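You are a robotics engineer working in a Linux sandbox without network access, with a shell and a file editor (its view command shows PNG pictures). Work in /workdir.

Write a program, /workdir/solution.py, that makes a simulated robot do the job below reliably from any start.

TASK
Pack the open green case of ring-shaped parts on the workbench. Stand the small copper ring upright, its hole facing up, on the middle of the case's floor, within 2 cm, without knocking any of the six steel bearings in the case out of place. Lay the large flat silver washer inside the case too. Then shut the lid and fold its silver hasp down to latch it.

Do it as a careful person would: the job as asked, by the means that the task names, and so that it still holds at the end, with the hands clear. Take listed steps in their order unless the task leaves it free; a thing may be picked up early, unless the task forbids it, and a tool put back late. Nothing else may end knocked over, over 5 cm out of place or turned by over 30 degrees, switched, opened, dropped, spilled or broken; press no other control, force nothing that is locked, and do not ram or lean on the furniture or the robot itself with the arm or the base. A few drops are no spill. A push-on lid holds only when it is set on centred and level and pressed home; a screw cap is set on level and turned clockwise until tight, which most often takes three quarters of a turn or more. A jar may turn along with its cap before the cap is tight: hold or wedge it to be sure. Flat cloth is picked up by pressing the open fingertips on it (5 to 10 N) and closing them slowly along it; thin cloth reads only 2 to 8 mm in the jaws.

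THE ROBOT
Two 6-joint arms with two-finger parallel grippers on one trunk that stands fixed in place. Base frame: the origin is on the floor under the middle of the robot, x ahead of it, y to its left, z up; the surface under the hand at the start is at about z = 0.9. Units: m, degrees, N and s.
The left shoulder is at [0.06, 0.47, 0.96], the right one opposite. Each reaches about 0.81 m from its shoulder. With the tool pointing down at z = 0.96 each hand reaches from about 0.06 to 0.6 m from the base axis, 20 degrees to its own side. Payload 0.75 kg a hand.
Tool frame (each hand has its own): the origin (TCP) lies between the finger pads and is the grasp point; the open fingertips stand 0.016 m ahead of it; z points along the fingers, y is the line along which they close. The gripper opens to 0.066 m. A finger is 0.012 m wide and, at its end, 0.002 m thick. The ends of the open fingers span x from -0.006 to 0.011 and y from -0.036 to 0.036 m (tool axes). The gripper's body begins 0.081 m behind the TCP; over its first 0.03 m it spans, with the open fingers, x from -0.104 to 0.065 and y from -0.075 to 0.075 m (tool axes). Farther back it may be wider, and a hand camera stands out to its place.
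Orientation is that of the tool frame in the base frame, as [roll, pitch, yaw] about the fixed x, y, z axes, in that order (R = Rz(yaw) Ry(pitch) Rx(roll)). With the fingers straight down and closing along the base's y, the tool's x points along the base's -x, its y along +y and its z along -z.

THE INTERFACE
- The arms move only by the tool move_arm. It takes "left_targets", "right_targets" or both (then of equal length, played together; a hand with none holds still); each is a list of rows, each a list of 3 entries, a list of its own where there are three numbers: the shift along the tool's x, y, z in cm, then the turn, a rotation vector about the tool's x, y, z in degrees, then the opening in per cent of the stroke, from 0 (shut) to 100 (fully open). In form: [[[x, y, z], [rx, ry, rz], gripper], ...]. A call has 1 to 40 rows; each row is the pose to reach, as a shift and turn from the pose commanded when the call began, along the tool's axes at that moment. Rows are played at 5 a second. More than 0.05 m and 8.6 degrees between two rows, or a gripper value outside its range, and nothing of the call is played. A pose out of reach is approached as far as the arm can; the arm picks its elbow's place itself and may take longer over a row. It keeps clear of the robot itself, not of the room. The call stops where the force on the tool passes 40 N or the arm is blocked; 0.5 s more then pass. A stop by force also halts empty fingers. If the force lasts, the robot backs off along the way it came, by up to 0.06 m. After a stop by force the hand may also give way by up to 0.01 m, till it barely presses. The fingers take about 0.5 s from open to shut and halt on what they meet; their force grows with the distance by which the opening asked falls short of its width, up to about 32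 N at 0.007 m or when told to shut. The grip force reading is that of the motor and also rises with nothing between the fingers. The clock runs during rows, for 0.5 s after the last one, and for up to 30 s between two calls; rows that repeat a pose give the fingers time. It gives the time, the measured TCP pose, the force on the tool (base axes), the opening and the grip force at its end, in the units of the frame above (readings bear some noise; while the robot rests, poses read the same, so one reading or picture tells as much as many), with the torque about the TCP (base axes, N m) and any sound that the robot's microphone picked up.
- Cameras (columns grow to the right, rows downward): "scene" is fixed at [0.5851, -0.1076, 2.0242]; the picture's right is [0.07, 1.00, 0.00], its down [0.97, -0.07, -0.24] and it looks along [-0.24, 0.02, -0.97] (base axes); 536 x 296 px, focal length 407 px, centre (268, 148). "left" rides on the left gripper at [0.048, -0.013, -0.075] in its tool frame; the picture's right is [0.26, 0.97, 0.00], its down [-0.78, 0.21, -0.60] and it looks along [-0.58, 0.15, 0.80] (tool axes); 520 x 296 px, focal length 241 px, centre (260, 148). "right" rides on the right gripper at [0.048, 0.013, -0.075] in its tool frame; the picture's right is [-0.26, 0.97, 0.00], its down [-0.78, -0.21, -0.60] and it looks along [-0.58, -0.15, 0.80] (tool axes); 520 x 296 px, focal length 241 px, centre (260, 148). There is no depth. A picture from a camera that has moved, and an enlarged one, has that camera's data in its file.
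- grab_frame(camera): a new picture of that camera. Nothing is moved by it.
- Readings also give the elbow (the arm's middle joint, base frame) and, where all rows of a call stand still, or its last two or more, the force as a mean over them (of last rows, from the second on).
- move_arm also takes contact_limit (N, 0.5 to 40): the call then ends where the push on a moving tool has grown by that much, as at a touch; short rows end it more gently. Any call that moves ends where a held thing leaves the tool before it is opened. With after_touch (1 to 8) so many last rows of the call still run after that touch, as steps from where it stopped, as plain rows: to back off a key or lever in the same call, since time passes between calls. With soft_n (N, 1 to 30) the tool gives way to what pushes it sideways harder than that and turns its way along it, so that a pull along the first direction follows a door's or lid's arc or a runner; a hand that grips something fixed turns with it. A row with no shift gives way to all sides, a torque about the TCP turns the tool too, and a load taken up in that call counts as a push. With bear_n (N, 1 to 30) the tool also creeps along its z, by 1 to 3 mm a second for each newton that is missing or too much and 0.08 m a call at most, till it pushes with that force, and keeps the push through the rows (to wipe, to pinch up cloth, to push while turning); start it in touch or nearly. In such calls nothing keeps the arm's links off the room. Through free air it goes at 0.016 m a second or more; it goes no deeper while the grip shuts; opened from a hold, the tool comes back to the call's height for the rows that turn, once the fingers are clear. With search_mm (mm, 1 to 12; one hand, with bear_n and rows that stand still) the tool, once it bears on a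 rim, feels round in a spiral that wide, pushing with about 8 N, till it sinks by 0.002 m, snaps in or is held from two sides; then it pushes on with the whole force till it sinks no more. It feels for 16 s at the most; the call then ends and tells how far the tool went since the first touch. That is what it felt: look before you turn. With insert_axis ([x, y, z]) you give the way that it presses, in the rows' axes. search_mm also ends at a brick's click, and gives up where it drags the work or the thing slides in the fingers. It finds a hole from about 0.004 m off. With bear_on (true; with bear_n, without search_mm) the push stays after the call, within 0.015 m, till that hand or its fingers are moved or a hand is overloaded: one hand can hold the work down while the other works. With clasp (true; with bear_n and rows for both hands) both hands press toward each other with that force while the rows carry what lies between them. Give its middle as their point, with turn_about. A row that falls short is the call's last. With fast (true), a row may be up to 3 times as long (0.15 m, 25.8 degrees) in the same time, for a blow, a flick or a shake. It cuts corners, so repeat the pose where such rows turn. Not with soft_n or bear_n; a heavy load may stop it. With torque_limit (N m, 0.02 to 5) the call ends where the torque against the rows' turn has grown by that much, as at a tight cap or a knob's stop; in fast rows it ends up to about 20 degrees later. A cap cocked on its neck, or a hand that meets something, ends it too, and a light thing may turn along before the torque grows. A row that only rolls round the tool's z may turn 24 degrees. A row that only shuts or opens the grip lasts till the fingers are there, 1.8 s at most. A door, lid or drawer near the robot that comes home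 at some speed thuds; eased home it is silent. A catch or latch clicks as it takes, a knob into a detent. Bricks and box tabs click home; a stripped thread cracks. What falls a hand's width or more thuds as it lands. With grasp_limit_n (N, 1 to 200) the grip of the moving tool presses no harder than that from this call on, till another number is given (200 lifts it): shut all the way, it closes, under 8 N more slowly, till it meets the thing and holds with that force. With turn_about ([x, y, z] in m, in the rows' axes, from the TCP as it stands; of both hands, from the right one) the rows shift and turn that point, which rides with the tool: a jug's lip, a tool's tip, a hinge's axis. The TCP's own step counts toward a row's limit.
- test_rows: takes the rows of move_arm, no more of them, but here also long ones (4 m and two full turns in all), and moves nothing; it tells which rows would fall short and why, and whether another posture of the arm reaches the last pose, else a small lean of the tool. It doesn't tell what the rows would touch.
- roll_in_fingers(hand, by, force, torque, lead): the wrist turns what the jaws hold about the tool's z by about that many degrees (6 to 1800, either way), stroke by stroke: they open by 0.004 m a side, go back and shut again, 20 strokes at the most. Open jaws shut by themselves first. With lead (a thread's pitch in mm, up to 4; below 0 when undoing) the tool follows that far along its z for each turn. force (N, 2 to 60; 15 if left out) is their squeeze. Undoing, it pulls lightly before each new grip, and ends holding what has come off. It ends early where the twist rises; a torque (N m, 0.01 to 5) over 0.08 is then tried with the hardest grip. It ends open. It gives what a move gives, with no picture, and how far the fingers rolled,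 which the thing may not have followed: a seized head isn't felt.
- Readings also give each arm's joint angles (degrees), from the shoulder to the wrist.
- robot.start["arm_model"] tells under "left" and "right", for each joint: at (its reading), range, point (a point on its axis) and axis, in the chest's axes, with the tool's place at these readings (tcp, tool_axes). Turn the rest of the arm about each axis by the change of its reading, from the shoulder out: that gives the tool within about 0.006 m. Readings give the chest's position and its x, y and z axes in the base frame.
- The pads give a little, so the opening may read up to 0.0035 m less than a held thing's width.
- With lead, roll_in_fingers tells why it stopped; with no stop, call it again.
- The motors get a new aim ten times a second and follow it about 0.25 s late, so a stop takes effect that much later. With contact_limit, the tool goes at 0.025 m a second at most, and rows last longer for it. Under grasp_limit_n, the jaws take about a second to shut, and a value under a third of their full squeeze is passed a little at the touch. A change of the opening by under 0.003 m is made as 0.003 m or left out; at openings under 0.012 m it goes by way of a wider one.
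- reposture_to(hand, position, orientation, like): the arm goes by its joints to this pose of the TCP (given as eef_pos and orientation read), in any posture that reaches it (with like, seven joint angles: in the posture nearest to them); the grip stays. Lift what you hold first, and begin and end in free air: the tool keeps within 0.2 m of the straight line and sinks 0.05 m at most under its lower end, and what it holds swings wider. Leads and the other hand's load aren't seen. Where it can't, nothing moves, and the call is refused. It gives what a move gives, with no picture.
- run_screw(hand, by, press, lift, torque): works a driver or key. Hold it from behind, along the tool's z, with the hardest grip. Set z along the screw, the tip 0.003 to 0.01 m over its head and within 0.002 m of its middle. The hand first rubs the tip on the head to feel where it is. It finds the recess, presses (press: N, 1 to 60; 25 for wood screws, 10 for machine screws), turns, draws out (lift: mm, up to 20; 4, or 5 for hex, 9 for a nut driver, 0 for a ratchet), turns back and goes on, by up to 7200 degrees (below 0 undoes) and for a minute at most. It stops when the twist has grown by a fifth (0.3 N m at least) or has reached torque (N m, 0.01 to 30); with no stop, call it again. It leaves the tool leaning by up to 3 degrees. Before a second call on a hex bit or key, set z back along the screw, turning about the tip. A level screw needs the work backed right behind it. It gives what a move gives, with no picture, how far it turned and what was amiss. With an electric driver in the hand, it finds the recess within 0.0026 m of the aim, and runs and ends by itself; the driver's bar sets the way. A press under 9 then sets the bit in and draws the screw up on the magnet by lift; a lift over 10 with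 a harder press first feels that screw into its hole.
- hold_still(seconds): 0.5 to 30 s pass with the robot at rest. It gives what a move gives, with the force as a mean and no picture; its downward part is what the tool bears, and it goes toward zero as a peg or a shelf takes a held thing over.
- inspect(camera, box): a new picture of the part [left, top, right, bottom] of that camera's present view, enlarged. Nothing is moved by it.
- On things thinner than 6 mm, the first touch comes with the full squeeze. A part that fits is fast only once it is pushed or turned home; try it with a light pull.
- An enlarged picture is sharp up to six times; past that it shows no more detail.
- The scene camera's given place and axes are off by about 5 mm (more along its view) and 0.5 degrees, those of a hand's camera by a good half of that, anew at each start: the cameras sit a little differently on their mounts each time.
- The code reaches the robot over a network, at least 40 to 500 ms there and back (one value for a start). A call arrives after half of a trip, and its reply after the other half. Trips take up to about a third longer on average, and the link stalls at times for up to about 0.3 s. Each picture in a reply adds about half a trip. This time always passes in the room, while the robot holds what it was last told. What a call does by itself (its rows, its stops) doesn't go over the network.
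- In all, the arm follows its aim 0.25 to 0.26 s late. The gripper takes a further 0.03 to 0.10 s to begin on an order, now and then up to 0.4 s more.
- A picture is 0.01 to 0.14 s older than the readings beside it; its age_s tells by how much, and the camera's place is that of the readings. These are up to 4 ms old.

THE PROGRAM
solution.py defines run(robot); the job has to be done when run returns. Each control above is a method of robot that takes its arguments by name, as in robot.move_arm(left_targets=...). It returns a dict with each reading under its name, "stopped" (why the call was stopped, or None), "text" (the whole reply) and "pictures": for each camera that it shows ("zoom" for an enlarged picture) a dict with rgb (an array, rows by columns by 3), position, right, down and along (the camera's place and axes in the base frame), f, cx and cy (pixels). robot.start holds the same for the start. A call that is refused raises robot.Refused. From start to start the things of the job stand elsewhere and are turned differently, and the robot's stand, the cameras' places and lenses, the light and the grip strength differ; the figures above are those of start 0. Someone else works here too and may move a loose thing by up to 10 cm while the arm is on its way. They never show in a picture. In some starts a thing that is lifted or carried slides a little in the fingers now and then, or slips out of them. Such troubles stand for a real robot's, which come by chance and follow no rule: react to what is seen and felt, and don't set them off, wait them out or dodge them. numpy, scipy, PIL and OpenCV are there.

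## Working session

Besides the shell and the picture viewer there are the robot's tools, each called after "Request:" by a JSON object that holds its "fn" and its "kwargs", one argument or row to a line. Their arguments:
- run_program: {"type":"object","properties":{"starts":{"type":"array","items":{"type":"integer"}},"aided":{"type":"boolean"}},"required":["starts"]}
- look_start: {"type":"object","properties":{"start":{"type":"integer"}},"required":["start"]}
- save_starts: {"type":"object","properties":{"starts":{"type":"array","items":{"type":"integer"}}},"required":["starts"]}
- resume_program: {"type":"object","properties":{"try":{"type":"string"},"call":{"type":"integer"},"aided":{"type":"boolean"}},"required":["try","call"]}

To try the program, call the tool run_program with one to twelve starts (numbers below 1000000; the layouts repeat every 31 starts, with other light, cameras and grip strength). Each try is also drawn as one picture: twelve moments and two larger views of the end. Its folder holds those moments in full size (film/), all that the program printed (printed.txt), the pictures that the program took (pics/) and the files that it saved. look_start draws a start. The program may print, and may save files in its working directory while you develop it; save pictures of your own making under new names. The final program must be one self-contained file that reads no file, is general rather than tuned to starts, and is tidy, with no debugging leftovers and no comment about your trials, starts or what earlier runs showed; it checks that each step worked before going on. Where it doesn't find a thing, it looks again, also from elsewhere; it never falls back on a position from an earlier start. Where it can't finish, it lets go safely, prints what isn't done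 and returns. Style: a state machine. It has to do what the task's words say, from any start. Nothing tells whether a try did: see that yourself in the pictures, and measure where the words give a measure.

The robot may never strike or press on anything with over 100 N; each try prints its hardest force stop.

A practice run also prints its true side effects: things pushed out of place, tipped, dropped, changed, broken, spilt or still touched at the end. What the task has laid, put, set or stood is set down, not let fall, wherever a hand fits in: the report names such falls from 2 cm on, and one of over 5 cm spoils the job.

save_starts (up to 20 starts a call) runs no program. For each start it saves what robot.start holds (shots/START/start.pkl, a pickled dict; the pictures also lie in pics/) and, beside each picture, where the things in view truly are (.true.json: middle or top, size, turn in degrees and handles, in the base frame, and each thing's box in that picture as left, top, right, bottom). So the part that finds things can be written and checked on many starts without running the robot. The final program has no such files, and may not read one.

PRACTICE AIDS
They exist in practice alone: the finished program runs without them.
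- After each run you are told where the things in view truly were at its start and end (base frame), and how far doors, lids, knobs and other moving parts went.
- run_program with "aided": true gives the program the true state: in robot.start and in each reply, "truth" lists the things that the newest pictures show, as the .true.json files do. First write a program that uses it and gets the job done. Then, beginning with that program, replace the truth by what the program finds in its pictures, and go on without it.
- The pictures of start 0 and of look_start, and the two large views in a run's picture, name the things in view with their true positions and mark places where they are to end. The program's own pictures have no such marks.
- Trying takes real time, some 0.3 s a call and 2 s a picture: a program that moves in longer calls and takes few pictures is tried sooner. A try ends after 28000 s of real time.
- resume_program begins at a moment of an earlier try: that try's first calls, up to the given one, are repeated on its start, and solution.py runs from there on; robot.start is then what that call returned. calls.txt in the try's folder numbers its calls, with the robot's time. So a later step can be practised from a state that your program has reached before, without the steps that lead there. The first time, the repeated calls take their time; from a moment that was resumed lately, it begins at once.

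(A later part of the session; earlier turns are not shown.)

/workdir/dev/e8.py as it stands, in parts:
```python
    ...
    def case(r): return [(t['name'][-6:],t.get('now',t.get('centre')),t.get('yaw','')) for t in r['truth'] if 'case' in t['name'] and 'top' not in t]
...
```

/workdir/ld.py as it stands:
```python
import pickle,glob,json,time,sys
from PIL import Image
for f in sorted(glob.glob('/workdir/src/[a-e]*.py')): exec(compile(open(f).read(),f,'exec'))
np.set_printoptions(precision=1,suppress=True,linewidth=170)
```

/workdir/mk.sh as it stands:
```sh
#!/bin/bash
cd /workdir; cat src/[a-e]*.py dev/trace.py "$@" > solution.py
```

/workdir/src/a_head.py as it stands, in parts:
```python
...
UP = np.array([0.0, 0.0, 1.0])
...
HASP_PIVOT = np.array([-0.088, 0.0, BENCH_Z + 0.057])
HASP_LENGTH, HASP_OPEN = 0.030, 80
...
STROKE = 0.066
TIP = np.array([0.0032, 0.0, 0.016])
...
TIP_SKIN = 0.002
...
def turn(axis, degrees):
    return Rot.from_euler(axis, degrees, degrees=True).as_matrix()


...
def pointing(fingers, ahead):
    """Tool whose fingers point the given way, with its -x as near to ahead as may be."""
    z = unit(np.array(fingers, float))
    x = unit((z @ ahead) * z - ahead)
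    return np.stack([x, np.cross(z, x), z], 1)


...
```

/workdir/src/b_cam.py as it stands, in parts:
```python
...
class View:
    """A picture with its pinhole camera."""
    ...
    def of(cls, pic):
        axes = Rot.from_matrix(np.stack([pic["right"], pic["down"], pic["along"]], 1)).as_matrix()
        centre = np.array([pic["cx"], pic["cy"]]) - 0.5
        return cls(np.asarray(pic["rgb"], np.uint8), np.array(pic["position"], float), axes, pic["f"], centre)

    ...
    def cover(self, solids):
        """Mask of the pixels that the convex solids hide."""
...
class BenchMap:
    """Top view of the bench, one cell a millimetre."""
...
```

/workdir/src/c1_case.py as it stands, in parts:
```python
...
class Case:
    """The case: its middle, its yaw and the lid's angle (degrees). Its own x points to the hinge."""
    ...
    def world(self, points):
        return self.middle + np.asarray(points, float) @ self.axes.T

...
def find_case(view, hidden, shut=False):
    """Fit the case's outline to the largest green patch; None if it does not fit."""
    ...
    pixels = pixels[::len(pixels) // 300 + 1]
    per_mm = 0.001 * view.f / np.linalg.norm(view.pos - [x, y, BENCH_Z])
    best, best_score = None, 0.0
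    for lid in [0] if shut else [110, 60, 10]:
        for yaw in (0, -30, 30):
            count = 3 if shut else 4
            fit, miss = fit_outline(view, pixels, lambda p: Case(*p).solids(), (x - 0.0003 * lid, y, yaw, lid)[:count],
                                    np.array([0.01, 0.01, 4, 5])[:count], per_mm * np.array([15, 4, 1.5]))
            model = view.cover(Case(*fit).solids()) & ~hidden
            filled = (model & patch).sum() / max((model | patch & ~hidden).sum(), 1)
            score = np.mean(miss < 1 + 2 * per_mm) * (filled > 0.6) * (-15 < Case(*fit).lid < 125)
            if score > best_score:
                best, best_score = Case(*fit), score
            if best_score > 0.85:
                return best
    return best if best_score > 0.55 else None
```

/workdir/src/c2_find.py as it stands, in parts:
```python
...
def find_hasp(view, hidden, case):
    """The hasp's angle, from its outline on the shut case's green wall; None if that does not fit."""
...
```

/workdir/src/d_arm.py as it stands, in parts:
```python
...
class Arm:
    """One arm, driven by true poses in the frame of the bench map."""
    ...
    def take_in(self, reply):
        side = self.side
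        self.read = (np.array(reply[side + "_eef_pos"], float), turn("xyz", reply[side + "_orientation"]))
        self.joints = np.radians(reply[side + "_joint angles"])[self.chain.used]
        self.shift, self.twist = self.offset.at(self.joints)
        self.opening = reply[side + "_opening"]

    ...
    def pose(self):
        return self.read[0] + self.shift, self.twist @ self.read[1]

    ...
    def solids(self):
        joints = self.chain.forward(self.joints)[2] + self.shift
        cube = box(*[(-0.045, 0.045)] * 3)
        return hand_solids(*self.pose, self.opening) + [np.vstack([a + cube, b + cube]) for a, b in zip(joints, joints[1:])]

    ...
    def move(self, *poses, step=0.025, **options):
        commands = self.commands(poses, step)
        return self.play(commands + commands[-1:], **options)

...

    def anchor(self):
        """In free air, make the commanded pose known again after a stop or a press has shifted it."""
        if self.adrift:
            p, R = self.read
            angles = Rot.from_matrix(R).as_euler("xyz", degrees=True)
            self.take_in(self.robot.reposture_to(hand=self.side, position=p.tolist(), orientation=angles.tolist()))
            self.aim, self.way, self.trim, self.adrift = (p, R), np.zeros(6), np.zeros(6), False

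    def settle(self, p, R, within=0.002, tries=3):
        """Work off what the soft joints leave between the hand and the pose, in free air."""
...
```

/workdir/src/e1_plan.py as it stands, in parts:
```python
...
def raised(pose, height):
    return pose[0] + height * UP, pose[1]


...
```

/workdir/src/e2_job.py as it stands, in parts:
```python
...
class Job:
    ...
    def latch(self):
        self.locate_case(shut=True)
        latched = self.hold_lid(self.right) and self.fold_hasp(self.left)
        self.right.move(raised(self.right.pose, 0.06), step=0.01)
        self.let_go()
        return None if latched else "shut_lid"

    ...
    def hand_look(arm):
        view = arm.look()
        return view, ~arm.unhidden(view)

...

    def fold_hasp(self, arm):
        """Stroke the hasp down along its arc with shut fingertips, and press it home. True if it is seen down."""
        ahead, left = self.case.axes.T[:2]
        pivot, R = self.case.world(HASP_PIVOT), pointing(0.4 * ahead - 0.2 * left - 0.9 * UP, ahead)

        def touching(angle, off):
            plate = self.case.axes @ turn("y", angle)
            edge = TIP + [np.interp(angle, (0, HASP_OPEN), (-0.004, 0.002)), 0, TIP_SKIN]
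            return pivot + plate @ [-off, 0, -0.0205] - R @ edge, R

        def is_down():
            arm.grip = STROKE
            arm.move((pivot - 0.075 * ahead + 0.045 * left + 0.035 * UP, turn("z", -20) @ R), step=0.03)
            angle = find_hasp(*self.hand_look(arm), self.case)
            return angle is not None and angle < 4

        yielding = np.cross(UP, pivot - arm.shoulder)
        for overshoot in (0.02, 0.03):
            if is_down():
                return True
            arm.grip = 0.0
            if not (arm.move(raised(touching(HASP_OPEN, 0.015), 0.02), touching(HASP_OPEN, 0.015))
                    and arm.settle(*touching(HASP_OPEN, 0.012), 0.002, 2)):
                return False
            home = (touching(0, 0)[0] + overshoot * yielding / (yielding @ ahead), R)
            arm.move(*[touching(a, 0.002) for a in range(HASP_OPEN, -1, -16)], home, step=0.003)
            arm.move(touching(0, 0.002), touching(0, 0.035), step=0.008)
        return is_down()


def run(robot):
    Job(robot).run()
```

```bash
cd /workdir && python - <<'EOF'
p='src/e2_job.py'; s=open(p).read()
s=s.replace("""        self.right.move(raised(self.right.pose, 0.06), step=0.01)
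""","""        self.right.ease_off()
""")
a=s.index("    def fold_hasp(self, arm):"); b=s.index("def run(robot):")
s=s[:a]+'''    def at_hasp(self, angle, off):
        """Pose with the shut fingertips that far off the hasp's plate, when that stands at the angle."""
        ahead, left = self.case.axes.T[:2]
        R = pointing(0.4 * ahead - 0.2 * left - 0.9 * UP, ahead)
        edge = TIP + [np.interp(angle, (0, HASP_OPEN), (-0.004, 0.002)), 0, TIP_SKIN]
        return self.case.world(HASP_PIVOT + turn("y", angle) @ [-off, 0, -0.0205]) - R @ edge, R

    def sees_hasp_down(self, arm):
        arm.grip = STROKE
        viewpoint = self.case.world(HASP_PIVOT + [-0.075, 0.045, 0.035])
        arm.move((viewpoint, turn("z", -20) @ self.at_hasp(0, 0)[1]), step=0.03)
        angle = find_hasp(*self.hand_look(arm), self.case)
        return angle is not None and angle < 4

    def fold_hasp(self, arm):
        """Stroke the hasp down along its arc with shut fingertips, and press it home. True if it is seen down."""
        if self.sees_hasp_down(arm):
            return True
        arm.grip = 0.0
        above = self.at_hasp(HASP_OPEN, 0.015)
        if not (arm.move(raised(above, 0.02), above) and arm.settle(*self.at_hasp(HASP_OPEN, 0.012), 0.002, 2)):
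            return False
        home, R = self.at_hasp(0, 0)
        ahead, stiff = self.case.axes[:, 0], np.cross(UP, home - arm.shoulder)
        overshoot = (0.016 + 0.004 * self.tries["latch"]) * stiff / (stiff @ ahead)
        arm.move(*[self.at_hasp(a, 0.002) for a in range(HASP_OPEN, -1, -16)], (home + overshoot, R), step=0.003)
        self.case.middle += ahead * max(0, (arm.pose[0] - home) @ ahead)
        arm.move(self.at_hasp(0, 0.008), self.at_hasp(0, 0.04), step=0.008)
        return self.sees_hasp_down(arm)


'''+s[b:]
open(p,'w').write(s)
p='src/d_arm.py'; s=open(p).read()
s=s.replace('''    def anchor(self):''','''    def ease_off(self):
        """Lift the hand from a press, whose command may have crept 0.08 m into the work."""
        self.move((self.pose[0] + 0.11 * UP, self.pose[1]), step=0.012)

    def anchor(self):''')
open(p,'w').write(s)
p='src/c1_case.py'; s=open(p).read()
s=s.replace("""            score = np.mean(miss < 1 + 2 * per_mm) * (filled > 0.6) * (-15 < Case(*fit).lid < 125)
            if score > best_score:
                best, best_score = Case(*fit), score
""","""            score = np.mean(miss < 1 + 2 * per_mm)
            if score > best_score and filled > 0.6 and -15 < case.lid < 125 and abs(case.yaw) < 50:
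                best, best_score = case, score
""").replace("""            model = view.cover(Case(*fit).solids()) & ~hidden
""","""            case = Case(*fit)
            model = view.cover(case.solids()) & ~hidden
""")
open(p,'w').write(s)
EOF
./mk.sh
cat > t_case2.py <<'EOF'
exec(open('ld.py').read())
import re
# replay every logged find_case picture with the present finder
class R:
    def __init__(s,st): s.start=st
for run in sorted(sum([glob.glob('runs/%s*'%a) for a in sys.argv[1:]],[])):
    log=pickle.load(open(run+'/log.pkl','rb')); T=open(run+'/trace.txt').read()
    arms=[Arm(R(log[0][2]),side,BenchMap()) for side in ('left','right')]
    m=re.search(r'(\d+) t\d+ shut_lid shut_lid',T); 
    if not m: continue
    i0=int(m.group(1)); out=[]
    for m in list(re.finditer(r'(\d+) t\d+ find_case (.*)',T)):
        i=int(m.group(1)); r=log[i][2]
        if 'zoom' not in r['pictures'] or i<i0 or len(out)>3: continue
        last=[l[2] for l in log[:i] if 'left_eef_pos' in l[2]][-1]
        for a in arms: a.take_in(last)
        v=View.of(r['pictures']['zoom']); c=find_case(v,v.cover(arms[0].solids()+arms[1].solids()),len(out)>0)
        out.append('%d:%s'%(i,None if c is None else np.r_[c.middle[:2]*1000,c.yaw,c.lid].round().astype(int)))
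    print(run[5:],*out)
EOF
python t_case2.py 018 016
```

```text
016_start0 77:[452  63   0  -4] 78:[454  62   0   0] 80:None
016_start11 77:[443 -59   0 100] 79:[457 -59   0   0] 81:None
016_start12 80:[452  43   0  94] 82:[452  43   0   0] 84:None
016_start16 93:[455  92   0  -3] 94:[455  92   0   0] 96:[455  91   0   0]
016_start3 96:[452  97   0  -3] 97:[453  97   0   0] 99:[453  97   0   0]
016_start5 135:[451  52   0  -1] 136:[451  52   0   0] 138:None
016_start7 79:[447  51   1  92] 81:[448  51   0   0] 83:None
016_start9 92:[445  63  -1   0] 93:[445  64  -1   0] 95:[445  63  -1   0]
018_start10 93:[442  60   0  94] 95:[444  60   0   0] 97:[444  60   0   0] 118:[461  62  -6   0]
018_start11 96:[443 -59   0 100] 98:[457 -59   0   0] 100:None
018_start13 77:[456  54   0  -3] 78:[458  54   1   0] 80:None 101:[475  54  -4   0]
018_start14 109:[448  43   0  93] 116:[449  42   0   0] 124:None 127:[449  42   0   0]
018_start17 77:[457 -52   0  -3] 78:[456 -51   0   0] 80:[457 -53   1   0]
018_start18 98:[454  98   1  86] 100:[454  97   0   0] 102:None 124:[471  96  -7   0]
018_start2 79:[462  48   0  87] 81:[462  48   0   0] 83:[463  44   1   0] 104:[467  43  -9   0]
018_start4 95:[454 160   0  95] 97:[457 156   0   0] 99:None 121:[477 155  -8   0]
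```

Request:
{"fn": "run_program", "kwargs": {
  "starts": [14,45,75,76,80,67,62,42],
  "aided": true
}}

```text
start 14: the program ran to its end; ended at 210 s after 146 calls; force stops 0; side effects: none; picture: runs/022_start14/film.png
truly, at the start (base frame, m): bearing case top [0.45, 0.05, 0.905], turned -90.0 degrees; ball bearing middle [0.41, 0.05, 0.908], turned -87.0 degrees; ball bearing middle [0.485, 0.05, 0.908], turned -95.0 degrees; fender washer middle [0.349, 0.347, 0.901], turned 177.0 degrees; bearing case lid middle [0.57, 0.049, 1.027], turned to 110.0 degrees (shut 0.0, open 110.0); bearing case hasp middle [0.606, 0.05, 1.125], turned to 80.0 degrees (shut 0.0, open 80.0); brass knob middle [0.4, -0.28, 0.913], turned 0.0 degrees; moisture meter switch middle [0.577, 0.421, 0.93], slid to -0.0 (shut 0.0, open 0.012); moisture meter middle [0.569, 0.468, 0.913], turned 100.0 degrees; started nail middle [0.62, -0.35, 0.975], slid to 0.0 (shut 0.0, open 0.025); cordless driver chuck middle [0.63, 0.276, 1.094], turned to -0.0 degrees (shut 0.0, open 360.0); walnut serving board middle [0.63, -0.56, 0.91], turned 90.0 degrees; bar clamp middle [0.6, 0.759, 0.912], turned 0.0 degrees; ball bearing middle [0.41, 0.13, 0.908], turned -93.0 degrees; shelf beam middle [0.62, -0.27, 0.93], turned 90.0 degrees
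truly, at the end (base frame, m): bearing case lid middle [0.454, 0.052, 0.954], turned to -0.0 degrees (shut 0.0, open 110.0); bearing case hasp middle [0.366, 0.054, 0.94], turned to -0.0 degrees (shut 0.0, open 80.0); brass knob middle [0.4, -0.28, 0.913], turned 0.0 degrees; moisture meter middle [0.569, 0.468, 0.913], turned 100.0 degrees; moisture meter switch middle [0.577, 0.421, 0.93], slid to -0.0 (shut 0.0, open 0.012)
truly, parts that move: bearing case lid turns from 0 (shut) to 110 (open) degrees: 110 at the start, -0 to 110 on the way, -0 at the end; bearing case hasp turns from 0 (shut) to 80 (open) degrees: 80 at the start, -0 to 80 on the way, -0 at the end; moisture meter switch slides from 0 (shut) to 12 (open) mm: -0 at the start, -0 to -0 on the way, -0 at the end; started nail slides from 0 (shut) to 25 (open) mm: 0 at the start, 0 to 0 on the way, 0 at the end; cordless driver chuck turns from 0 (shut) to 360 (open) degrees: -0 at the start, -0 to -0 on the way, -0 at the end; centre top bench drawer slides from 0 (shut) to 380 (open) mm: 0 at the start, 0 to 0 on the way, 0 at the end; old nail slides from 0 (shut) to 25 (open) mm: 16 at the start, 16 to 16 on the way, 16 at the end; cordless driver trigger slides from 0 (shut) to 8 (open) mm: -0 at the start, -0 to -0 on the way, -0 at the end
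Done: the ring and the washer are in the case, the lid is shut and the hasp is latched.

start 45: the program ran to its end; ended at 241 s after 177 calls; force stops 0; side effects: none; picture: runs/022_start45/film.png
truly, at the start (base frame, m): copper ferrule middle [0.314, -0.258, 0.908], turned 85.0 degrees; bearing case top [0.45, 0.05, 0.905], turned -90.0 degrees; ball bearing middle [0.41, 0.05, 0.908], turned -87.0 degrees; fender washer middle [0.349, 0.347, 0.901], turned 177.0 degrees; bearing case lid middle [0.57, 0.049, 1.027], turned to 110.0 degrees (shut 0.0, open 110.0); bearing case hasp middle [0.606, 0.05, 1.125], turned to 80.0 degrees (shut 0.0, open 80.0); brass knob middle [0.4, -0.28, 0.913], turned 0.0 degrees; moisture meter switch middle [0.577, 0.421, 0.93], slid to -0.0 (shut 0.0, open 0.012); moisture meter middle [0.569, 0.468, 0.913], turned 100.0 degrees; started nail middle [0.62, -0.35, 0.975], slid to 0.0 (shut 0.0, open 0.025); cordless driver chuck middle [0.63, 0.276, 1.094], turned to -0.0 degrees (shut 0.0, open 360.0); walnut serving board middle [0.63, -0.56, 0.91], turned 90.0 degrees; south top bench drawer middle [0.479, -0.435, 0.77], slid to -0.0 (shut 0.0, open 0.38); bar clamp middle [0.6, 0.759, 0.912], turned 0.0 degrees; north top bench drawer middle [0.479, 0.545, 0.77], slid to 0.0 (shut 0.0, open 0.38); shelf beam middle [0.62, -0.27, 0.93], turned 90.0 degrees
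truly, at the end (base frame, m): ball bearing middle [0.485, 0.05, 0.908], turned -95.0 degrees; fender washer middle [0.459, 0.11, 0.906], turned 142.0 degrees; bearing case lid middle [0.449, 0.049, 0.954], turned to -0.0 degrees (shut 0.0, open 110.0); bearing case hasp middle [0.345, 0.05, 0.955], turned to 79.6 degrees (shut 0.0, open 80.0); brass knob middle [0.4, -0.28, 0.913], turned 0.0 degrees; moisture meter middle [0.569, 0.468, 0.913], turned 100.0 degrees
truly, parts that move: bearing case lid turns from 0 (shut) to 110 (open) degrees: 110 at the start, -0 to 110 on the way, -0 at the end; bearing case hasp turns from 0 (shut) to 80 (open) degrees: 80 at the start, 79.6 to 80 on the way, 79.6 at the end; moisture meter switch slides from 0 (shut) to 12 (open) mm: -0 at the start, -0 to -0 on the way, -0 at the end; started nail slides from 0 (shut) to 25 (open) mm: 0 at the start, 0 to 0 on the way, 0 at the end; cordless driver chuck turns from 0 (shut) to 360 (open) degrees: -0 at the start, -0 to -0 on the way, -0 at the end; south top bench drawer slides from 0 (shut) to 380 (open) mm: -0 at the start, -0 to -0 on the way, -0 at the end; north top bench drawer slides from 0 (shut) to 380 (open) mm: 0 at the start, 0 to 0 on the way, 0 at the end; centre top bench drawer slides from 0 (shut) to 380 (open) mm: 0 at the start, 0 to 0 on the way, 0 at the end
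Not done (it did not work in several tries): latch the hasp

start 75: the program ran to its end; ended at 152 s after 96 calls; force stops 0; side effects: none; picture: runs/022_start75/film.png
truly, at the start (base frame, m): copper ferrule middle [0.349, -0.275, 0.908], turned 7.0 degrees; bearing case top [0.45, 0.05, 0.905], turned -90.0 degrees; ball bearing middle [0.41, 0.05, 0.908], turned -87.0 degrees; ball bearing middle [0.485, 0.05, 0.908], turned -95.0 degrees; fender washer middle [0.485, 0.322, 0.901], turned 90.0 degrees; bearing case lid middle [0.57, 0.049, 1.027], turned to 110.0 degrees (shut 0.0, open 110.0); bearing case hasp middle [0.606, 0.05, 1.125], turned to 80.0 degrees (shut 0.0, open 80.0); brass knob middle [0.4, -0.28, 0.913], turned 0.0 degrees; moisture meter switch middle [0.577, 0.421, 0.93], slid to -0.0 (shut 0.0, open 0.012); moisture meter middle [0.569, 0.468, 0.913], turned 100.0 degrees; started nail middle [0.62, -0.35, 0.975], slid to 0.0 (shut 0.0, open 0.025); cordless driver chuck middle [0.63, 0.276, 1.094], turned to -0.0 degrees (shut 0.0, open 360.0); walnut serving board middle [0.63, -0.56, 0.91], turned 90.0 degrees; bar clamp middle [0.6, 0.759, 0.912], turned 0.0 degrees; ball bearing middle [0.41, 0.13, 0.908], turned -93.0 degrees; shelf beam middle [0.62, -0.27, 0.93], turned 90.0 degrees
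truly, at the end (base frame, m): bearing case lid middle [0.458, 0.051, 0.954], turned to -0.0 degrees (shut 0.0, open 110.0); bearing case hasp middle [0.369, 0.055, 0.94], turned to -0.0 degrees (shut 0.0, open 80.0); brass knob middle [0.4, -0.28, 0.913], turned 0.0 degrees; moisture meter switch middle [0.577, 0.421, 0.93], slid to -0.0 (shut 0.0, open 0.012); moisture meter middle [0.569, 0.468, 0.913], turned 100.0 degrees
truly, parts that move: bearing case lid turns from 0 (shut) to 110 (open) degrees: 110 at the start, -0 to 110 on the way, -0 at the end; bearing case hasp turns from 0 (shut) to 80 (open) degrees: 80 at the start, -0 to 80 on the way, -0 at the end; moisture meter switch slides from 0 (shut) to 12 (open) mm: -0 at the start, -0 to -0 on the way, -0 at the end; started nail slides from 0 (shut) to 25 (open) mm: 0 at the start, 0 to 0 on the way, 0 at the end; cordless driver chuck turns from 0 (shut) to 360 (open) degrees: -0 at the start, -0 to -0 on the way, -0 at the end; centre top bench drawer slides from 0 (shut) to 380 (open) mm: 0 at the start, 0 to 0 on the way, 0 at the end; cordless driver trigger slides from 0 (shut) to 8 (open) mm: -0 at the start, -0 to -0 on the way, -0 at the end; cordless driver direction switch slides from 0 (shut) to 8 (open) mm: 0 at the start, 0 to 0 on the way, 0 at the end
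Done: the ring and the washer are in the case, the lid is shut and the hasp is latched.

start 76: the program ran to its end; ended at 223 s after 148 calls; force stops 0; side effects: none; picture: runs/022_start76/film.png
truly, at the start (base frame, m): copper ferrule middle [0.314, -0.258, 0.908], turned 85.0 degrees; bearing case top [0.45, 0.05, 0.905], turned -90.0 degrees; ball bearing middle [0.41, 0.05, 0.908], turned -87.0 degrees; ball bearing middle [0.485, 0.05, 0.908], turned -95.0 degrees; fender washer middle [0.349, 0.347, 0.901], turned 177.0 degrees; bearing case lid middle [0.57, 0.049, 1.027], turned to 110.0 degrees (shut 0.0, open 110.0); bearing case hasp middle [0.606, 0.05, 1.125], turned to 80.0 degrees (shut 0.0, open 80.0); brass knob middle [0.4, -0.28, 0.913], turned 0.0 degrees; moisture meter switch middle [0.577, 0.421, 0.93], slid to -0.0 (shut 0.0, open 0.012); moisture meter middle [0.569, 0.468, 0.913], turned 100.0 degrees; started nail middle [0.62, -0.35, 0.975], slid to 0.0 (shut 0.0, open 0.025); cordless driver chuck middle [0.63, 0.276, 1.094], turned to -0.0 degrees (shut 0.0, open 360.0); walnut serving board middle [0.63, -0.56, 0.91], turned 90.0 degrees; bar clamp middle [0.6, 0.759, 0.912], turned 0.0 degrees; ball bearing middle [0.41, 0.13, 0.908], turned -93.0 degrees; shelf beam middle [0.62, -0.27, 0.93], turned 90.0 degrees
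truly, at the end (base frame, m): bearing case lid middle [0.46, 0.051, 0.954], turned to -0.0 degrees (shut 0.0, open 110.0); bearing case hasp middle [0.371, 0.052, 0.94], turned to -0.0 degrees (shut 0.0, open 80.0); brass knob middle [0.4, -0.28, 0.913], turned 0.0 degrees; moisture meter switch middle [0.577, 0.421, 0.93], slid to -0.0 (shut 0.0, open 0.012); moisture meter middle [0.569, 0.468, 0.913], turned 100.0 degrees
truly, parts that move: bearing case lid turns from 0 (shut) to 110 (open) degrees: 110 at the start, -0 to 110 on the way, -0 at the end; bearing case hasp turns from 0 (shut) to 80 (open) degrees: 80 at the start, -0 to 80 on the way, -0 at the end; moisture meter switch slides from 0 (shut) to 12 (open) mm: -0 at the start, -0 to -0 on the way, -0 at the end; started nail slides from 0 (shut) to 25 (open) mm: 0 at the start, 0 to 0 on the way, 0 at the end; cordless driver chuck turns from 0 (shut) to 360 (open) degrees: -0 at the start, -0 to -0 on the way, -0 at the end; cordless driver trigger slides from 0 (shut) to 8 (open) mm: -0 at the start, -0 to -0 on the way, -0 at the end; old nail slides from 0 (shut) to 25 (open) mm: 16 at the start, 16 to 16 on the way, 16 at the end; centre top bench drawer slides from 0 (shut) to 380 (open) mm: 0 at the start, 0 to 0 on the way, 0 at the end
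Done: the ring and the washer are in the case, the lid is shut and the hasp is latched.

start 80: the program ran to its end; ended at 240 s after 127 calls; force stops 0; side effects: none; picture: runs/022_start80/film.png
truly, at the start (base frame, m): bearing case top [0.45, 0.1, 0.905], turned -90.0 degrees; ball bearing middle [0.41, 0.1, 0.908], turned -87.0 degrees; ball bearing middle [0.485, 0.1, 0.908], turned -95.0 degrees; fender washer middle [0.539, 0.393, 0.901], turned 54.0 degrees; bearing case lid middle [0.57, 0.099, 1.027], turned to 110.0 degrees (shut 0.0, open 110.0); bearing case hasp middle [0.606, 0.1, 1.125], turned to 80.0 degrees (shut 0.0, open 80.0); moisture meter switch middle [0.577, 0.471, 0.93], slid to -0.0 (shut 0.0, open 0.012); brass knob middle [0.4, -0.23, 0.913], turned 0.0 degrees; cordless driver chuck middle [0.63, 0.326, 1.094], turned to -0.0 degrees (shut 0.0, open 360.0); moisture meter middle [0.569, 0.518, 0.913], turned 100.0 degrees; ball bearing middle [0.41, 0.18, 0.908], turned -93.0 degrees; walnut serving board middle [0.63, -0.51, 0.91], turned 90.0 degrees; ball bearing middle [0.485, 0.18, 0.908], turned -95.0 degrees; cordless driver trigger middle [0.684, 0.316, 1.051], slid to -0.0 (shut 0.0, open 0.008); cordless driver direction switch middle [0.691, 0.319, 1.07], slid to 0.0 (shut 0.0, open 0.008); north top bench drawer middle [0.479, 0.595, 0.77], slid to 0.0 (shut 0.0, open 0.38)
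truly, at the end (base frame, m): bearing case lid middle [0.46, 0.102, 0.954], turned to -0.0 degrees (shut 0.0, open 110.0); bearing case hasp middle [0.372, 0.107, 0.94], turned to -0.0 degrees (shut 0.0, open 80.0); brass knob middle [0.4, -0.23, 0.913], turned 0.0 degrees; moisture meter switch middle [0.577, 0.471, 0.93], slid to -0.0 (shut 0.0, open 0.012); moisture meter middle [0.569, 0.518, 0.913], turned 100.0 degrees; cordless driver chuck middle [0.63, 0.326, 1.094], turned to -0.0 degrees (shut 0.0, open 360.0)
truly, parts that move: bearing case lid turns from 0 (shut) to 110 (open) degrees: 110 at the start, -0 to 110 on the way, -0 at the end; bearing case hasp turns from 0 (shut) to 80 (open) degrees: 80 at the start, -0 to 80 on the way, -0 at the end; moisture meter switch slides from 0 (shut) to 12 (open) mm: -0 at the start, -0 to -0 on the way, -0 at the end; cordless driver chuck turns from 0 (shut) to 360 (open) degrees: -0 at the start, -0 to -0 on the way, -0 at the end; cordless driver trigger slides from 0 (shut) to 8 (open) mm: -0 at the start, -0 to -0 on the way, -0 at the end; cordless driver direction switch slides from 0 (shut) to 8 (open) mm: 0 at the start, 0 to 0 on the way, 0 at the end; north top bench drawer slides from 0 (shut) to 380 (open) mm: 0 at the start, 0 to 0 on the way, 0 at the end; old nail slides from 0 (shut) to 25 (open) mm: 16 at the start, 16 to 16 on the way, 16 at the end
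Done: the ring and the washer are in the case, the lid is shut and the hasp is latched.

start 67: the program ran to its end; ended at 176 s after 114 calls; force stops 0; side effects: none; picture: runs/022_start67/film.png
truly, at the start (base frame, m): bearing case top [0.45, 0.05, 0.905], turned -90.0 degrees; ball bearing middle [0.41, 0.05, 0.908], turned -87.0 degrees; ball bearing middle [0.485, 0.05, 0.908], turned -95.0 degrees; fender washer middle [0.31, 0.265, 0.901], turned -68.0 degrees; bearing case lid middle [0.57, 0.049, 1.027], turned to 110.0 degrees (shut 0.0, open 110.0); bearing case hasp middle [0.606, 0.05, 1.125], turned to 80.0 degrees (shut 0.0, open 80.0); brass knob middle [0.4, -0.28, 0.913], turned 0.0 degrees; moisture meter switch middle [0.577, 0.421, 0.93], slid to -0.0 (shut 0.0, open 0.012); moisture meter middle [0.569, 0.468, 0.913], turned 100.0 degrees; cordless driver chuck middle [0.63, 0.276, 1.094], turned to -0.0 degrees (shut 0.0, open 360.0); walnut serving board middle [0.63, -0.56, 0.91], turned 90.0 degrees; bar clamp middle [0.6, 0.759, 0.912], turned 0.0 degrees; ball bearing middle [0.41, 0.13, 0.908], turned -93.0 degrees; shelf beam middle [0.62, -0.27, 0.93], turned 90.0 degrees; cordless driver direction switch middle [0.691, 0.269, 1.07], slid to 0.0 (shut 0.0, open 0.008)
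truly, at the end (base frame, m): bearing case lid middle [0.46, 0.051, 0.954], turned to -0.0 degrees (shut 0.0, open 110.0); bearing case hasp middle [0.371, 0.056, 0.94], turned to -0.0 degrees (shut 0.0, open 80.0); brass knob middle [0.4, -0.28, 0.913], turned 0.0 degrees; moisture meter switch middle [0.577, 0.421, 0.93], slid to -0.0 (shut 0.0, open 0.012); moisture meter middle [0.569, 0.468, 0.913], turned 100.0 degrees
truly, parts that move: bearing case lid turns from 0 (shut) to 110 (open) degrees: 110 at the start, -0 to 110 on the way, -0 at the end; bearing case hasp turns from 0 (shut) to 80 (open) degrees: 80 at the start, -0 to 80 on the way, -0 at the end; moisture meter switch slides from 0 (shut) to 12 (open) mm: -0 at the start, -0 to -0 on the way, -0 at the end; cordless driver chuck turns from 0 (shut) to 360 (open) degrees: -0 at the start, -0 to -0 on the way, -0 at the end; cordless driver direction switch slides from 0 (shut) to 8 (open) mm: 0 at the start, 0 to 0 on the way, 0 at the end; started nail slides from 0 (shut) to 25 (open) mm: 0 at the start, 0 to 0 on the way, 0 at the end; centre top bench drawer slides from 0 (shut) to 380 (open) mm: 0 at the start, 0 to 0 on the way, 0 at the end
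Done: the ring and the washer are in the case, the lid is shut and the hasp is latched.

start 62: the program ran to its end; ended at 199 s after 96 calls; force stops 0; side effects: none; picture: runs/022_start62/film.png
truly, at the start (base frame, m): bearing case top [0.45, 0.05, 0.905], turned -90.0 degrees; ball bearing middle [0.485, 0.05, 0.908], turned -95.0 degrees; fender washer middle [0.54, 0.244, 0.901], turned -72.0 degrees; bearing case lid middle [0.57, 0.049, 1.027], turned to 110.0 degrees (shut 0.0, open 110.0); bearing case hasp middle [0.606, 0.05, 1.125], turned to 80.0 degrees (shut 0.0, open 80.0); brass knob middle [0.4, -0.28, 0.913], turned 0.0 degrees; moisture meter switch middle [0.577, 0.421, 0.93], slid to -0.0 (shut 0.0, open 0.012); moisture meter middle [0.569, 0.468, 0.913], turned 100.0 degrees; cordless driver chuck middle [0.63, 0.276, 1.094], turned to -0.0 degrees (shut 0.0, open 360.0); started nail middle [0.62, -0.35, 0.975], slid to 0.0 (shut 0.0, open 0.025); walnut serving board middle [0.63, -0.56, 0.91], turned 90.0 degrees; bar clamp middle [0.6, 0.759, 0.912], turned 0.0 degrees; north top bench drawer middle [0.479, 0.545, 0.77], slid to 0.0 (shut 0.0, open 0.38); ball bearing middle [0.41, 0.13, 0.908], turned -93.0 degrees; shelf beam middle [0.62, -0.27, 0.93], turned 90.0 degrees
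truly, at the end (base frame, m): bearing case lid middle [0.459, 0.05, 0.954], turned to -0.0 degrees (shut 0.0, open 110.0); bearing case hasp middle [0.371, 0.055, 0.94], turned to -0.0 degrees (shut 0.0, open 80.0); brass knob middle [0.4, -0.28, 0.913], turned 0.0 degrees; moisture meter middle [0.569, 0.468, 0.913], turned 100.0 degrees
truly, parts that move: bearing case lid turns from 0 (shut) to 110 (open) degrees: 110 at the start, -0 to 110 on the way, -0 at the end; bearing case hasp turns from 0 (shut) to 80 (open) degrees: 80 at the start, -0 to 80 on the way, -0 at the end; moisture meter switch slides from 0 (shut) to 12 (open) mm: -0 at the start, -0 to -0 on the way, -0 at the end; cordless driver chuck turns from 0 (shut) to 360 (open) degrees: -0 at the start, -0 to -0 on the way, -0 at the end; started nail slides from 0 (shut) to 25 (open) mm: 0 at the start, 0 to 0 on the way, 0 at the end; north top bench drawer slides from 0 (shut) to 380 (open) mm: 0 at the start, 0 to 0 on the way, 0 at the end; old nail slides from 0 (shut) to 25 (open) mm: 16 at the start, 16 to 16 on the way, 16 at the end
Done: the ring and the washer are in the case, the lid is shut and the hasp is latched.

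start 42: the program ran to its end; ended at 154 s after 96 calls; force stops 0; side effects: none; picture: runs/022_start42/film.png
truly, at the start (base frame, m): copper ferrule middle [0.525, -0.255, 0.908], turned -145.0 degrees; bearing case top [0.45, -0.05, 0.905], turned -90.0 degrees; ball bearing middle [0.41, -0.05, 0.908], turned -87.0 degrees; ball bearing middle [0.485, -0.05, 0.908], turned -95.0 degrees; fender washer middle [0.422, 0.319, 0.901], turned 62.0 degrees; bearing case lid middle [0.57, -0.051, 1.027], turned to 110.0 degrees (shut 0.0, open 110.0); bearing case hasp middle [0.606, -0.05, 1.125], turned to 80.0 degrees (shut 0.0, open 80.0); brass knob middle [0.4, -0.38, 0.913], turned 0.0 degrees; started nail middle [0.62, -0.45, 0.975], slid to 0.0 (shut 0.0, open 0.025); bar clamp middle [0.6, 0.659, 0.912], turned 0.0 degrees; moisture meter middle [0.569, 0.368, 0.913], turned 100.0 degrees; moisture meter switch middle [0.577, 0.321, 0.93], slid to -0.0 (shut 0.0, open 0.012); bar clamp jaw middle [0.555, 0.656, 0.912], slid to -0.0 (shut 0.0, open 0.16); shelf beam middle [0.62, -0.37, 0.93], turned 90.0 degrees; bar clamp pad middle [0.547, 0.69, 0.912], slid to 0.0 (shut 0.0, open 0.024); north top bench drawer middle [0.479, 0.445, 0.77], slid to 0.0 (shut 0.0, open 0.38)
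truly, at the end (base frame, m): bearing case lid middle [0.454, -0.047, 0.954], turned to -0.0 degrees (shut 0.0, open 110.0); bearing case hasp middle [0.365, -0.046, 0.94], turned to -0.0 degrees (shut 0.0, open 80.0); brass knob middle [0.4, -0.38, 0.913], turned 0.0 degrees; bar clamp middle [0.6, 0.659, 0.912], turned 0.0 degrees; moisture meter middle [0.569, 0.368, 0.913], turned 100.0 degrees
truly, parts that move: bearing case lid turns from 0 (shut) to 110 (open) degrees: 110 at the start, -0 to 110 on the way, -0 at the end; bearing case hasp turns from 0 (shut) to 80 (open) degrees: 80 at the start, -0 to 80 on the way, -0 at the end; started nail slides from 0 (shut) to 25 (open) mm: 0 at the start, 0 to 0 on the way, 0 at the end; moisture meter switch slides from 0 (shut) to 12 (open) mm: -0 at the start, -0 to -0 on the way, -0 at the end; bar clamp jaw slides from 0 (shut) to 160 (open) mm: -0 at the start, -0 to -0 on the way, -0 at the end; bar clamp pad slides from 0 (shut) to 24 (open) mm: 0 at the start, 0 to 0 on the way, 0 at the end; north top bench drawer slides from 0 (shut) to 380 (open) mm: 0 at the start, 0 to 0 on the way, 0 at the end; south top bench drawer slides from 0 (shut) to 380 (open) mm: -0 at the start, -0 to -0 on the way, -0 at the end
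Done: the ring and the washer are in the case, the lid is shut and the hasp is latched.
```

```bash
cd /workdir && python sm.py 022; grep -A400 'place_washer shut_lid' runs/022_start45/trace.txt | cut -c1-170 | head -64
```

```text
022_start14 t210 n147 plans 4 slip 2 miss 0 stops 0 nolook 1 lid 1 latch 1 (([-2., -5.]), 913, 0) (([-2., 41.]), 906, 0) bear 1 case [5. 2.] | ok
022_start42 t154 n97 plans 2 slip 0 miss 0 stops 0 nolook 0 lid 1 latch 1 (([4., 2.]), 913, 0) (([ 7., 54.]), 906, 0) bear 1 case [5. 4.] | ok
022_start45 t240 n178 plans 4 slip 0 miss 1 stops 0 nolook 9 lid 1 latch 4 (([2., 7.]), 913, 0) (([ 9., 60.]), 906, 0) bear 38 case [0. 0.] | Not done (it did not work in several tries): latch the hasp
022_start62 t199 n97 plans 2 slip 0 miss 0 stops 0 nolook 1 lid 1 latch 1 (([ 2., -1.]), 913, 0) (([-1., 46.]), 906, 0) bear 0 case [10.  1.] | ok
022_start67 t176 n115 plans 3 slip 0 miss 0 stops 0 nolook 2 lid 1 latch 1 (([ 3., -1.]), 913, 0) (([-1., 45.]), 906, 0) bear 1 case [11.  2.] | ok
022_start75 t152 n97 plans 2 slip 0 miss 0 stops 0 nolook 1 lid 1 latch 1 (([4., 3.]), 913, 0) (([-2., 52.]), 906, 0) bear 1 case [9. 1.] | ok
022_start76 t223 n149 plans 3 slip 0 miss 1 stops 0 nolook 1 lid 1 latch 1 (([2., 7.]), 913, 0) (([ -3., -75.]), 906, 0) bear 19 case [10.  1.] | ok
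022_start80 t239 n128 plans 4 slip 1 miss 0 stops 0 nolook 1 lid 1 latch 1 (([3., 1.]), 913, 0) (([-2., 48.]), 906, 0) bear 1 case [11.  3.] | ok
134 t160 place_washer shut_lid
135 t160 find_case Case([450.6  44.5] -0.7 105.0)
136 t160 find_bearings [[-40, -4], [-38, -81], [-42, 75], [6, 10]]
136 t160 bearings_in_place 3
137 t168 move r True to [ 503.2 -171.2 1097. ] err [ 4.2  1.3 -8. ] 1.5 F [ 4.3 -0.9  6.2] open 65.8
138 t169 move r True to [ 563.5 -142.  1077. ] err [  2.5   1.7 -11.2] 1.4 F [-19.2  -6.9  -0.9] open 65.8
139 t169 find_case Case([450.6  44.5] -0.3 105.2)
140 t170 move r True to [ 563.5 -142.  1077. ] err [ 2.1  2.3 -7. ] 0.7 F [-3.2  1.  -9. ] open 65.8
141 t171 move r True to [ 563.5 -142.  1077. ] err [0.7 0.3 2.8] 0.4 F [19.8  5.8 -2.1] open 65.8
142 t173 move r True to [ 576.1  -75.3 1073. ] err [ 1.  -1.4 -0.8] 0.3 F [-23.1  -9.   -1.5] open 65.8
   = truth 143 bearing case lid 36
   = truth 144 bearing case lid 11
144 t184 move r True to [412.1 -75.9 986.7] err [ 1.3 -0.9  3. ] 0.3 F [15.3  9.  -4.2] open 41.8
   = truth 145 bearing case lid 0
   ! 145 ['heard: click']
145 t187 move r True to [ 412.8 -126.8  993.7] err [ 1.6 -0.5  4.1] 0.5 F [12.9  8.5 -2.7] open 41.8
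146 t189 move r True to [ 412.4 -156.8 1049.7] err [ 0.6 -1.4  1.4] 0.5 F [-1.4  1.  -8.7] open 41.8
147 t192 move r True to [ 209.9 -470.2 1160. ] err [-1.2  2.8  0.6] 0.4 F [ 0.7  2.  -9.9] open 41.8
147 t192 shut_lid shut_lid
148 t192 find_case Case([453.   45.1] 0.1 46.3)
149 t192 find_bearings [[-66, 35]]
149 t192 bearings_in_place 0
149 t192 shut_lid latch
150 t192 find_case Case([451.4  44.4] 0.5 0.0)
151 t197 move r True to [ 451.6  -21.6 1038.9] err [ 0.5 -2.7 -4.5] 0.8 F [-20.3 -21.5 -11.6] open 0.0
152 t197 find_case Case([450.9  34.3] 0.9 0.0)
152 t197 hold_lid False
153 t200 move r True to [ 452.1  -24.4 1144.3] err [-23.4 -28.2 -23.4] 1.2 F [16.5 15.4  8.5] open 0.0
154 t204 move r True to [ 209.9 -470.2 1160. ] err [ 0.2  0.6 -0.4] 0.7 F [8.6 2.4 9. ] open 0.0
154 t204 latch shut_lid
155 t204 find_case Case([453.1  45.1] 0.2 47.0)
156 t204 find_bearings [[-66, 35]]
156 t204 bearings_in_place 0
156 t204 shut_lid latch
157 t204 find_case Case([451.3  44.4] 0.5 0.0)
158 t209 move r True to [ 451.5  -21.6 1038.9] err [-0.4 -4.  -3. ] 1.1 F [-15.5 -15.8  -7.2] open 0.0
159 t209 find_case Case([450.8  34.2] 0.8 0.0)
159 t209 hold_lid False
160 t212 move r True to [ 451.1  -25.6 1145.9] err [-24.8 -29.7 -26.2] 1.3 F [ 3.1  2.3 -3.9] open 0.0
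161 t216 move r True to [ 209.9 -470.2 1160. ] err [ 0.4  0.8 -1.2] 0.8 F [8.5 2.5 9.2] open 0.0
161 t216 latch shut_lid
162 t216 find_case Case([453.1  45.1] 0.2 46.5)
163 t216 find_bearings [[-66, 35]]
163 t216 bearings_in_place 0
163 t216 shut_lid latch
164 t216 find_case Case([451.3  44.3] 0.5 0.0)
165 t221 move r True to [ 451.5  -21.7 1038.9] err [ 0.6 -2.4 -2.7] 0.8 F [-20.6 -21.6 -10.6] open 0.0
166 t221 find_case Case([450.8  34.2] 0.8 0.0)
166 t221 hold_lid False
167 t224 move r True to [ 452.1  -24.1 1146.2] err [-24.7 -29.3 -27.9] 1.5 F [ -1.2  -2.9 -10.6] open 0.0
168 t228 move r True to [ 209.9 -470.2 1160. ] err [0.9 1.4 1.3] 0.8 F [8.4 1.1 9. ] open 0.0
168 t228 latch shut_lid
169 t228 find_case Case([453.2  45.1] 0.0 50.5)
170 t228 find_bearings [[-66, 35]]
170 t228 bearings_in_place 0
170 t228 shut_lid latch
171 t228 find_case Case([451.3  44.3] 0.5 0.0)
172 t233 move r True to [ 451.5  -21.8 1038.9] err [ 2.1 -3.7 -3.2] 0.8 F [-20.9 -21.1 -12. ] open 0.0
173 t233 find_case Case([450.8  34.3] 0.8 0.0)
173 t233 hold_lid False
174 t236 move r True to [ 453.6  -25.5 1145.7] err [-25.6 -29.4 -26.2] 1.5 F [ 3.   1.8 -6.1] open 0.0
175 t240 move r True to [ 209.9 -470.2 1160. ] err [-1.  -0.2 -1. ] 0.8 F [8.3 1.5 8.8] open 0.0
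175 t240 latch shut_lid
176 t240 find_case Case([453.1  45.2] 0.1 53.2)
```

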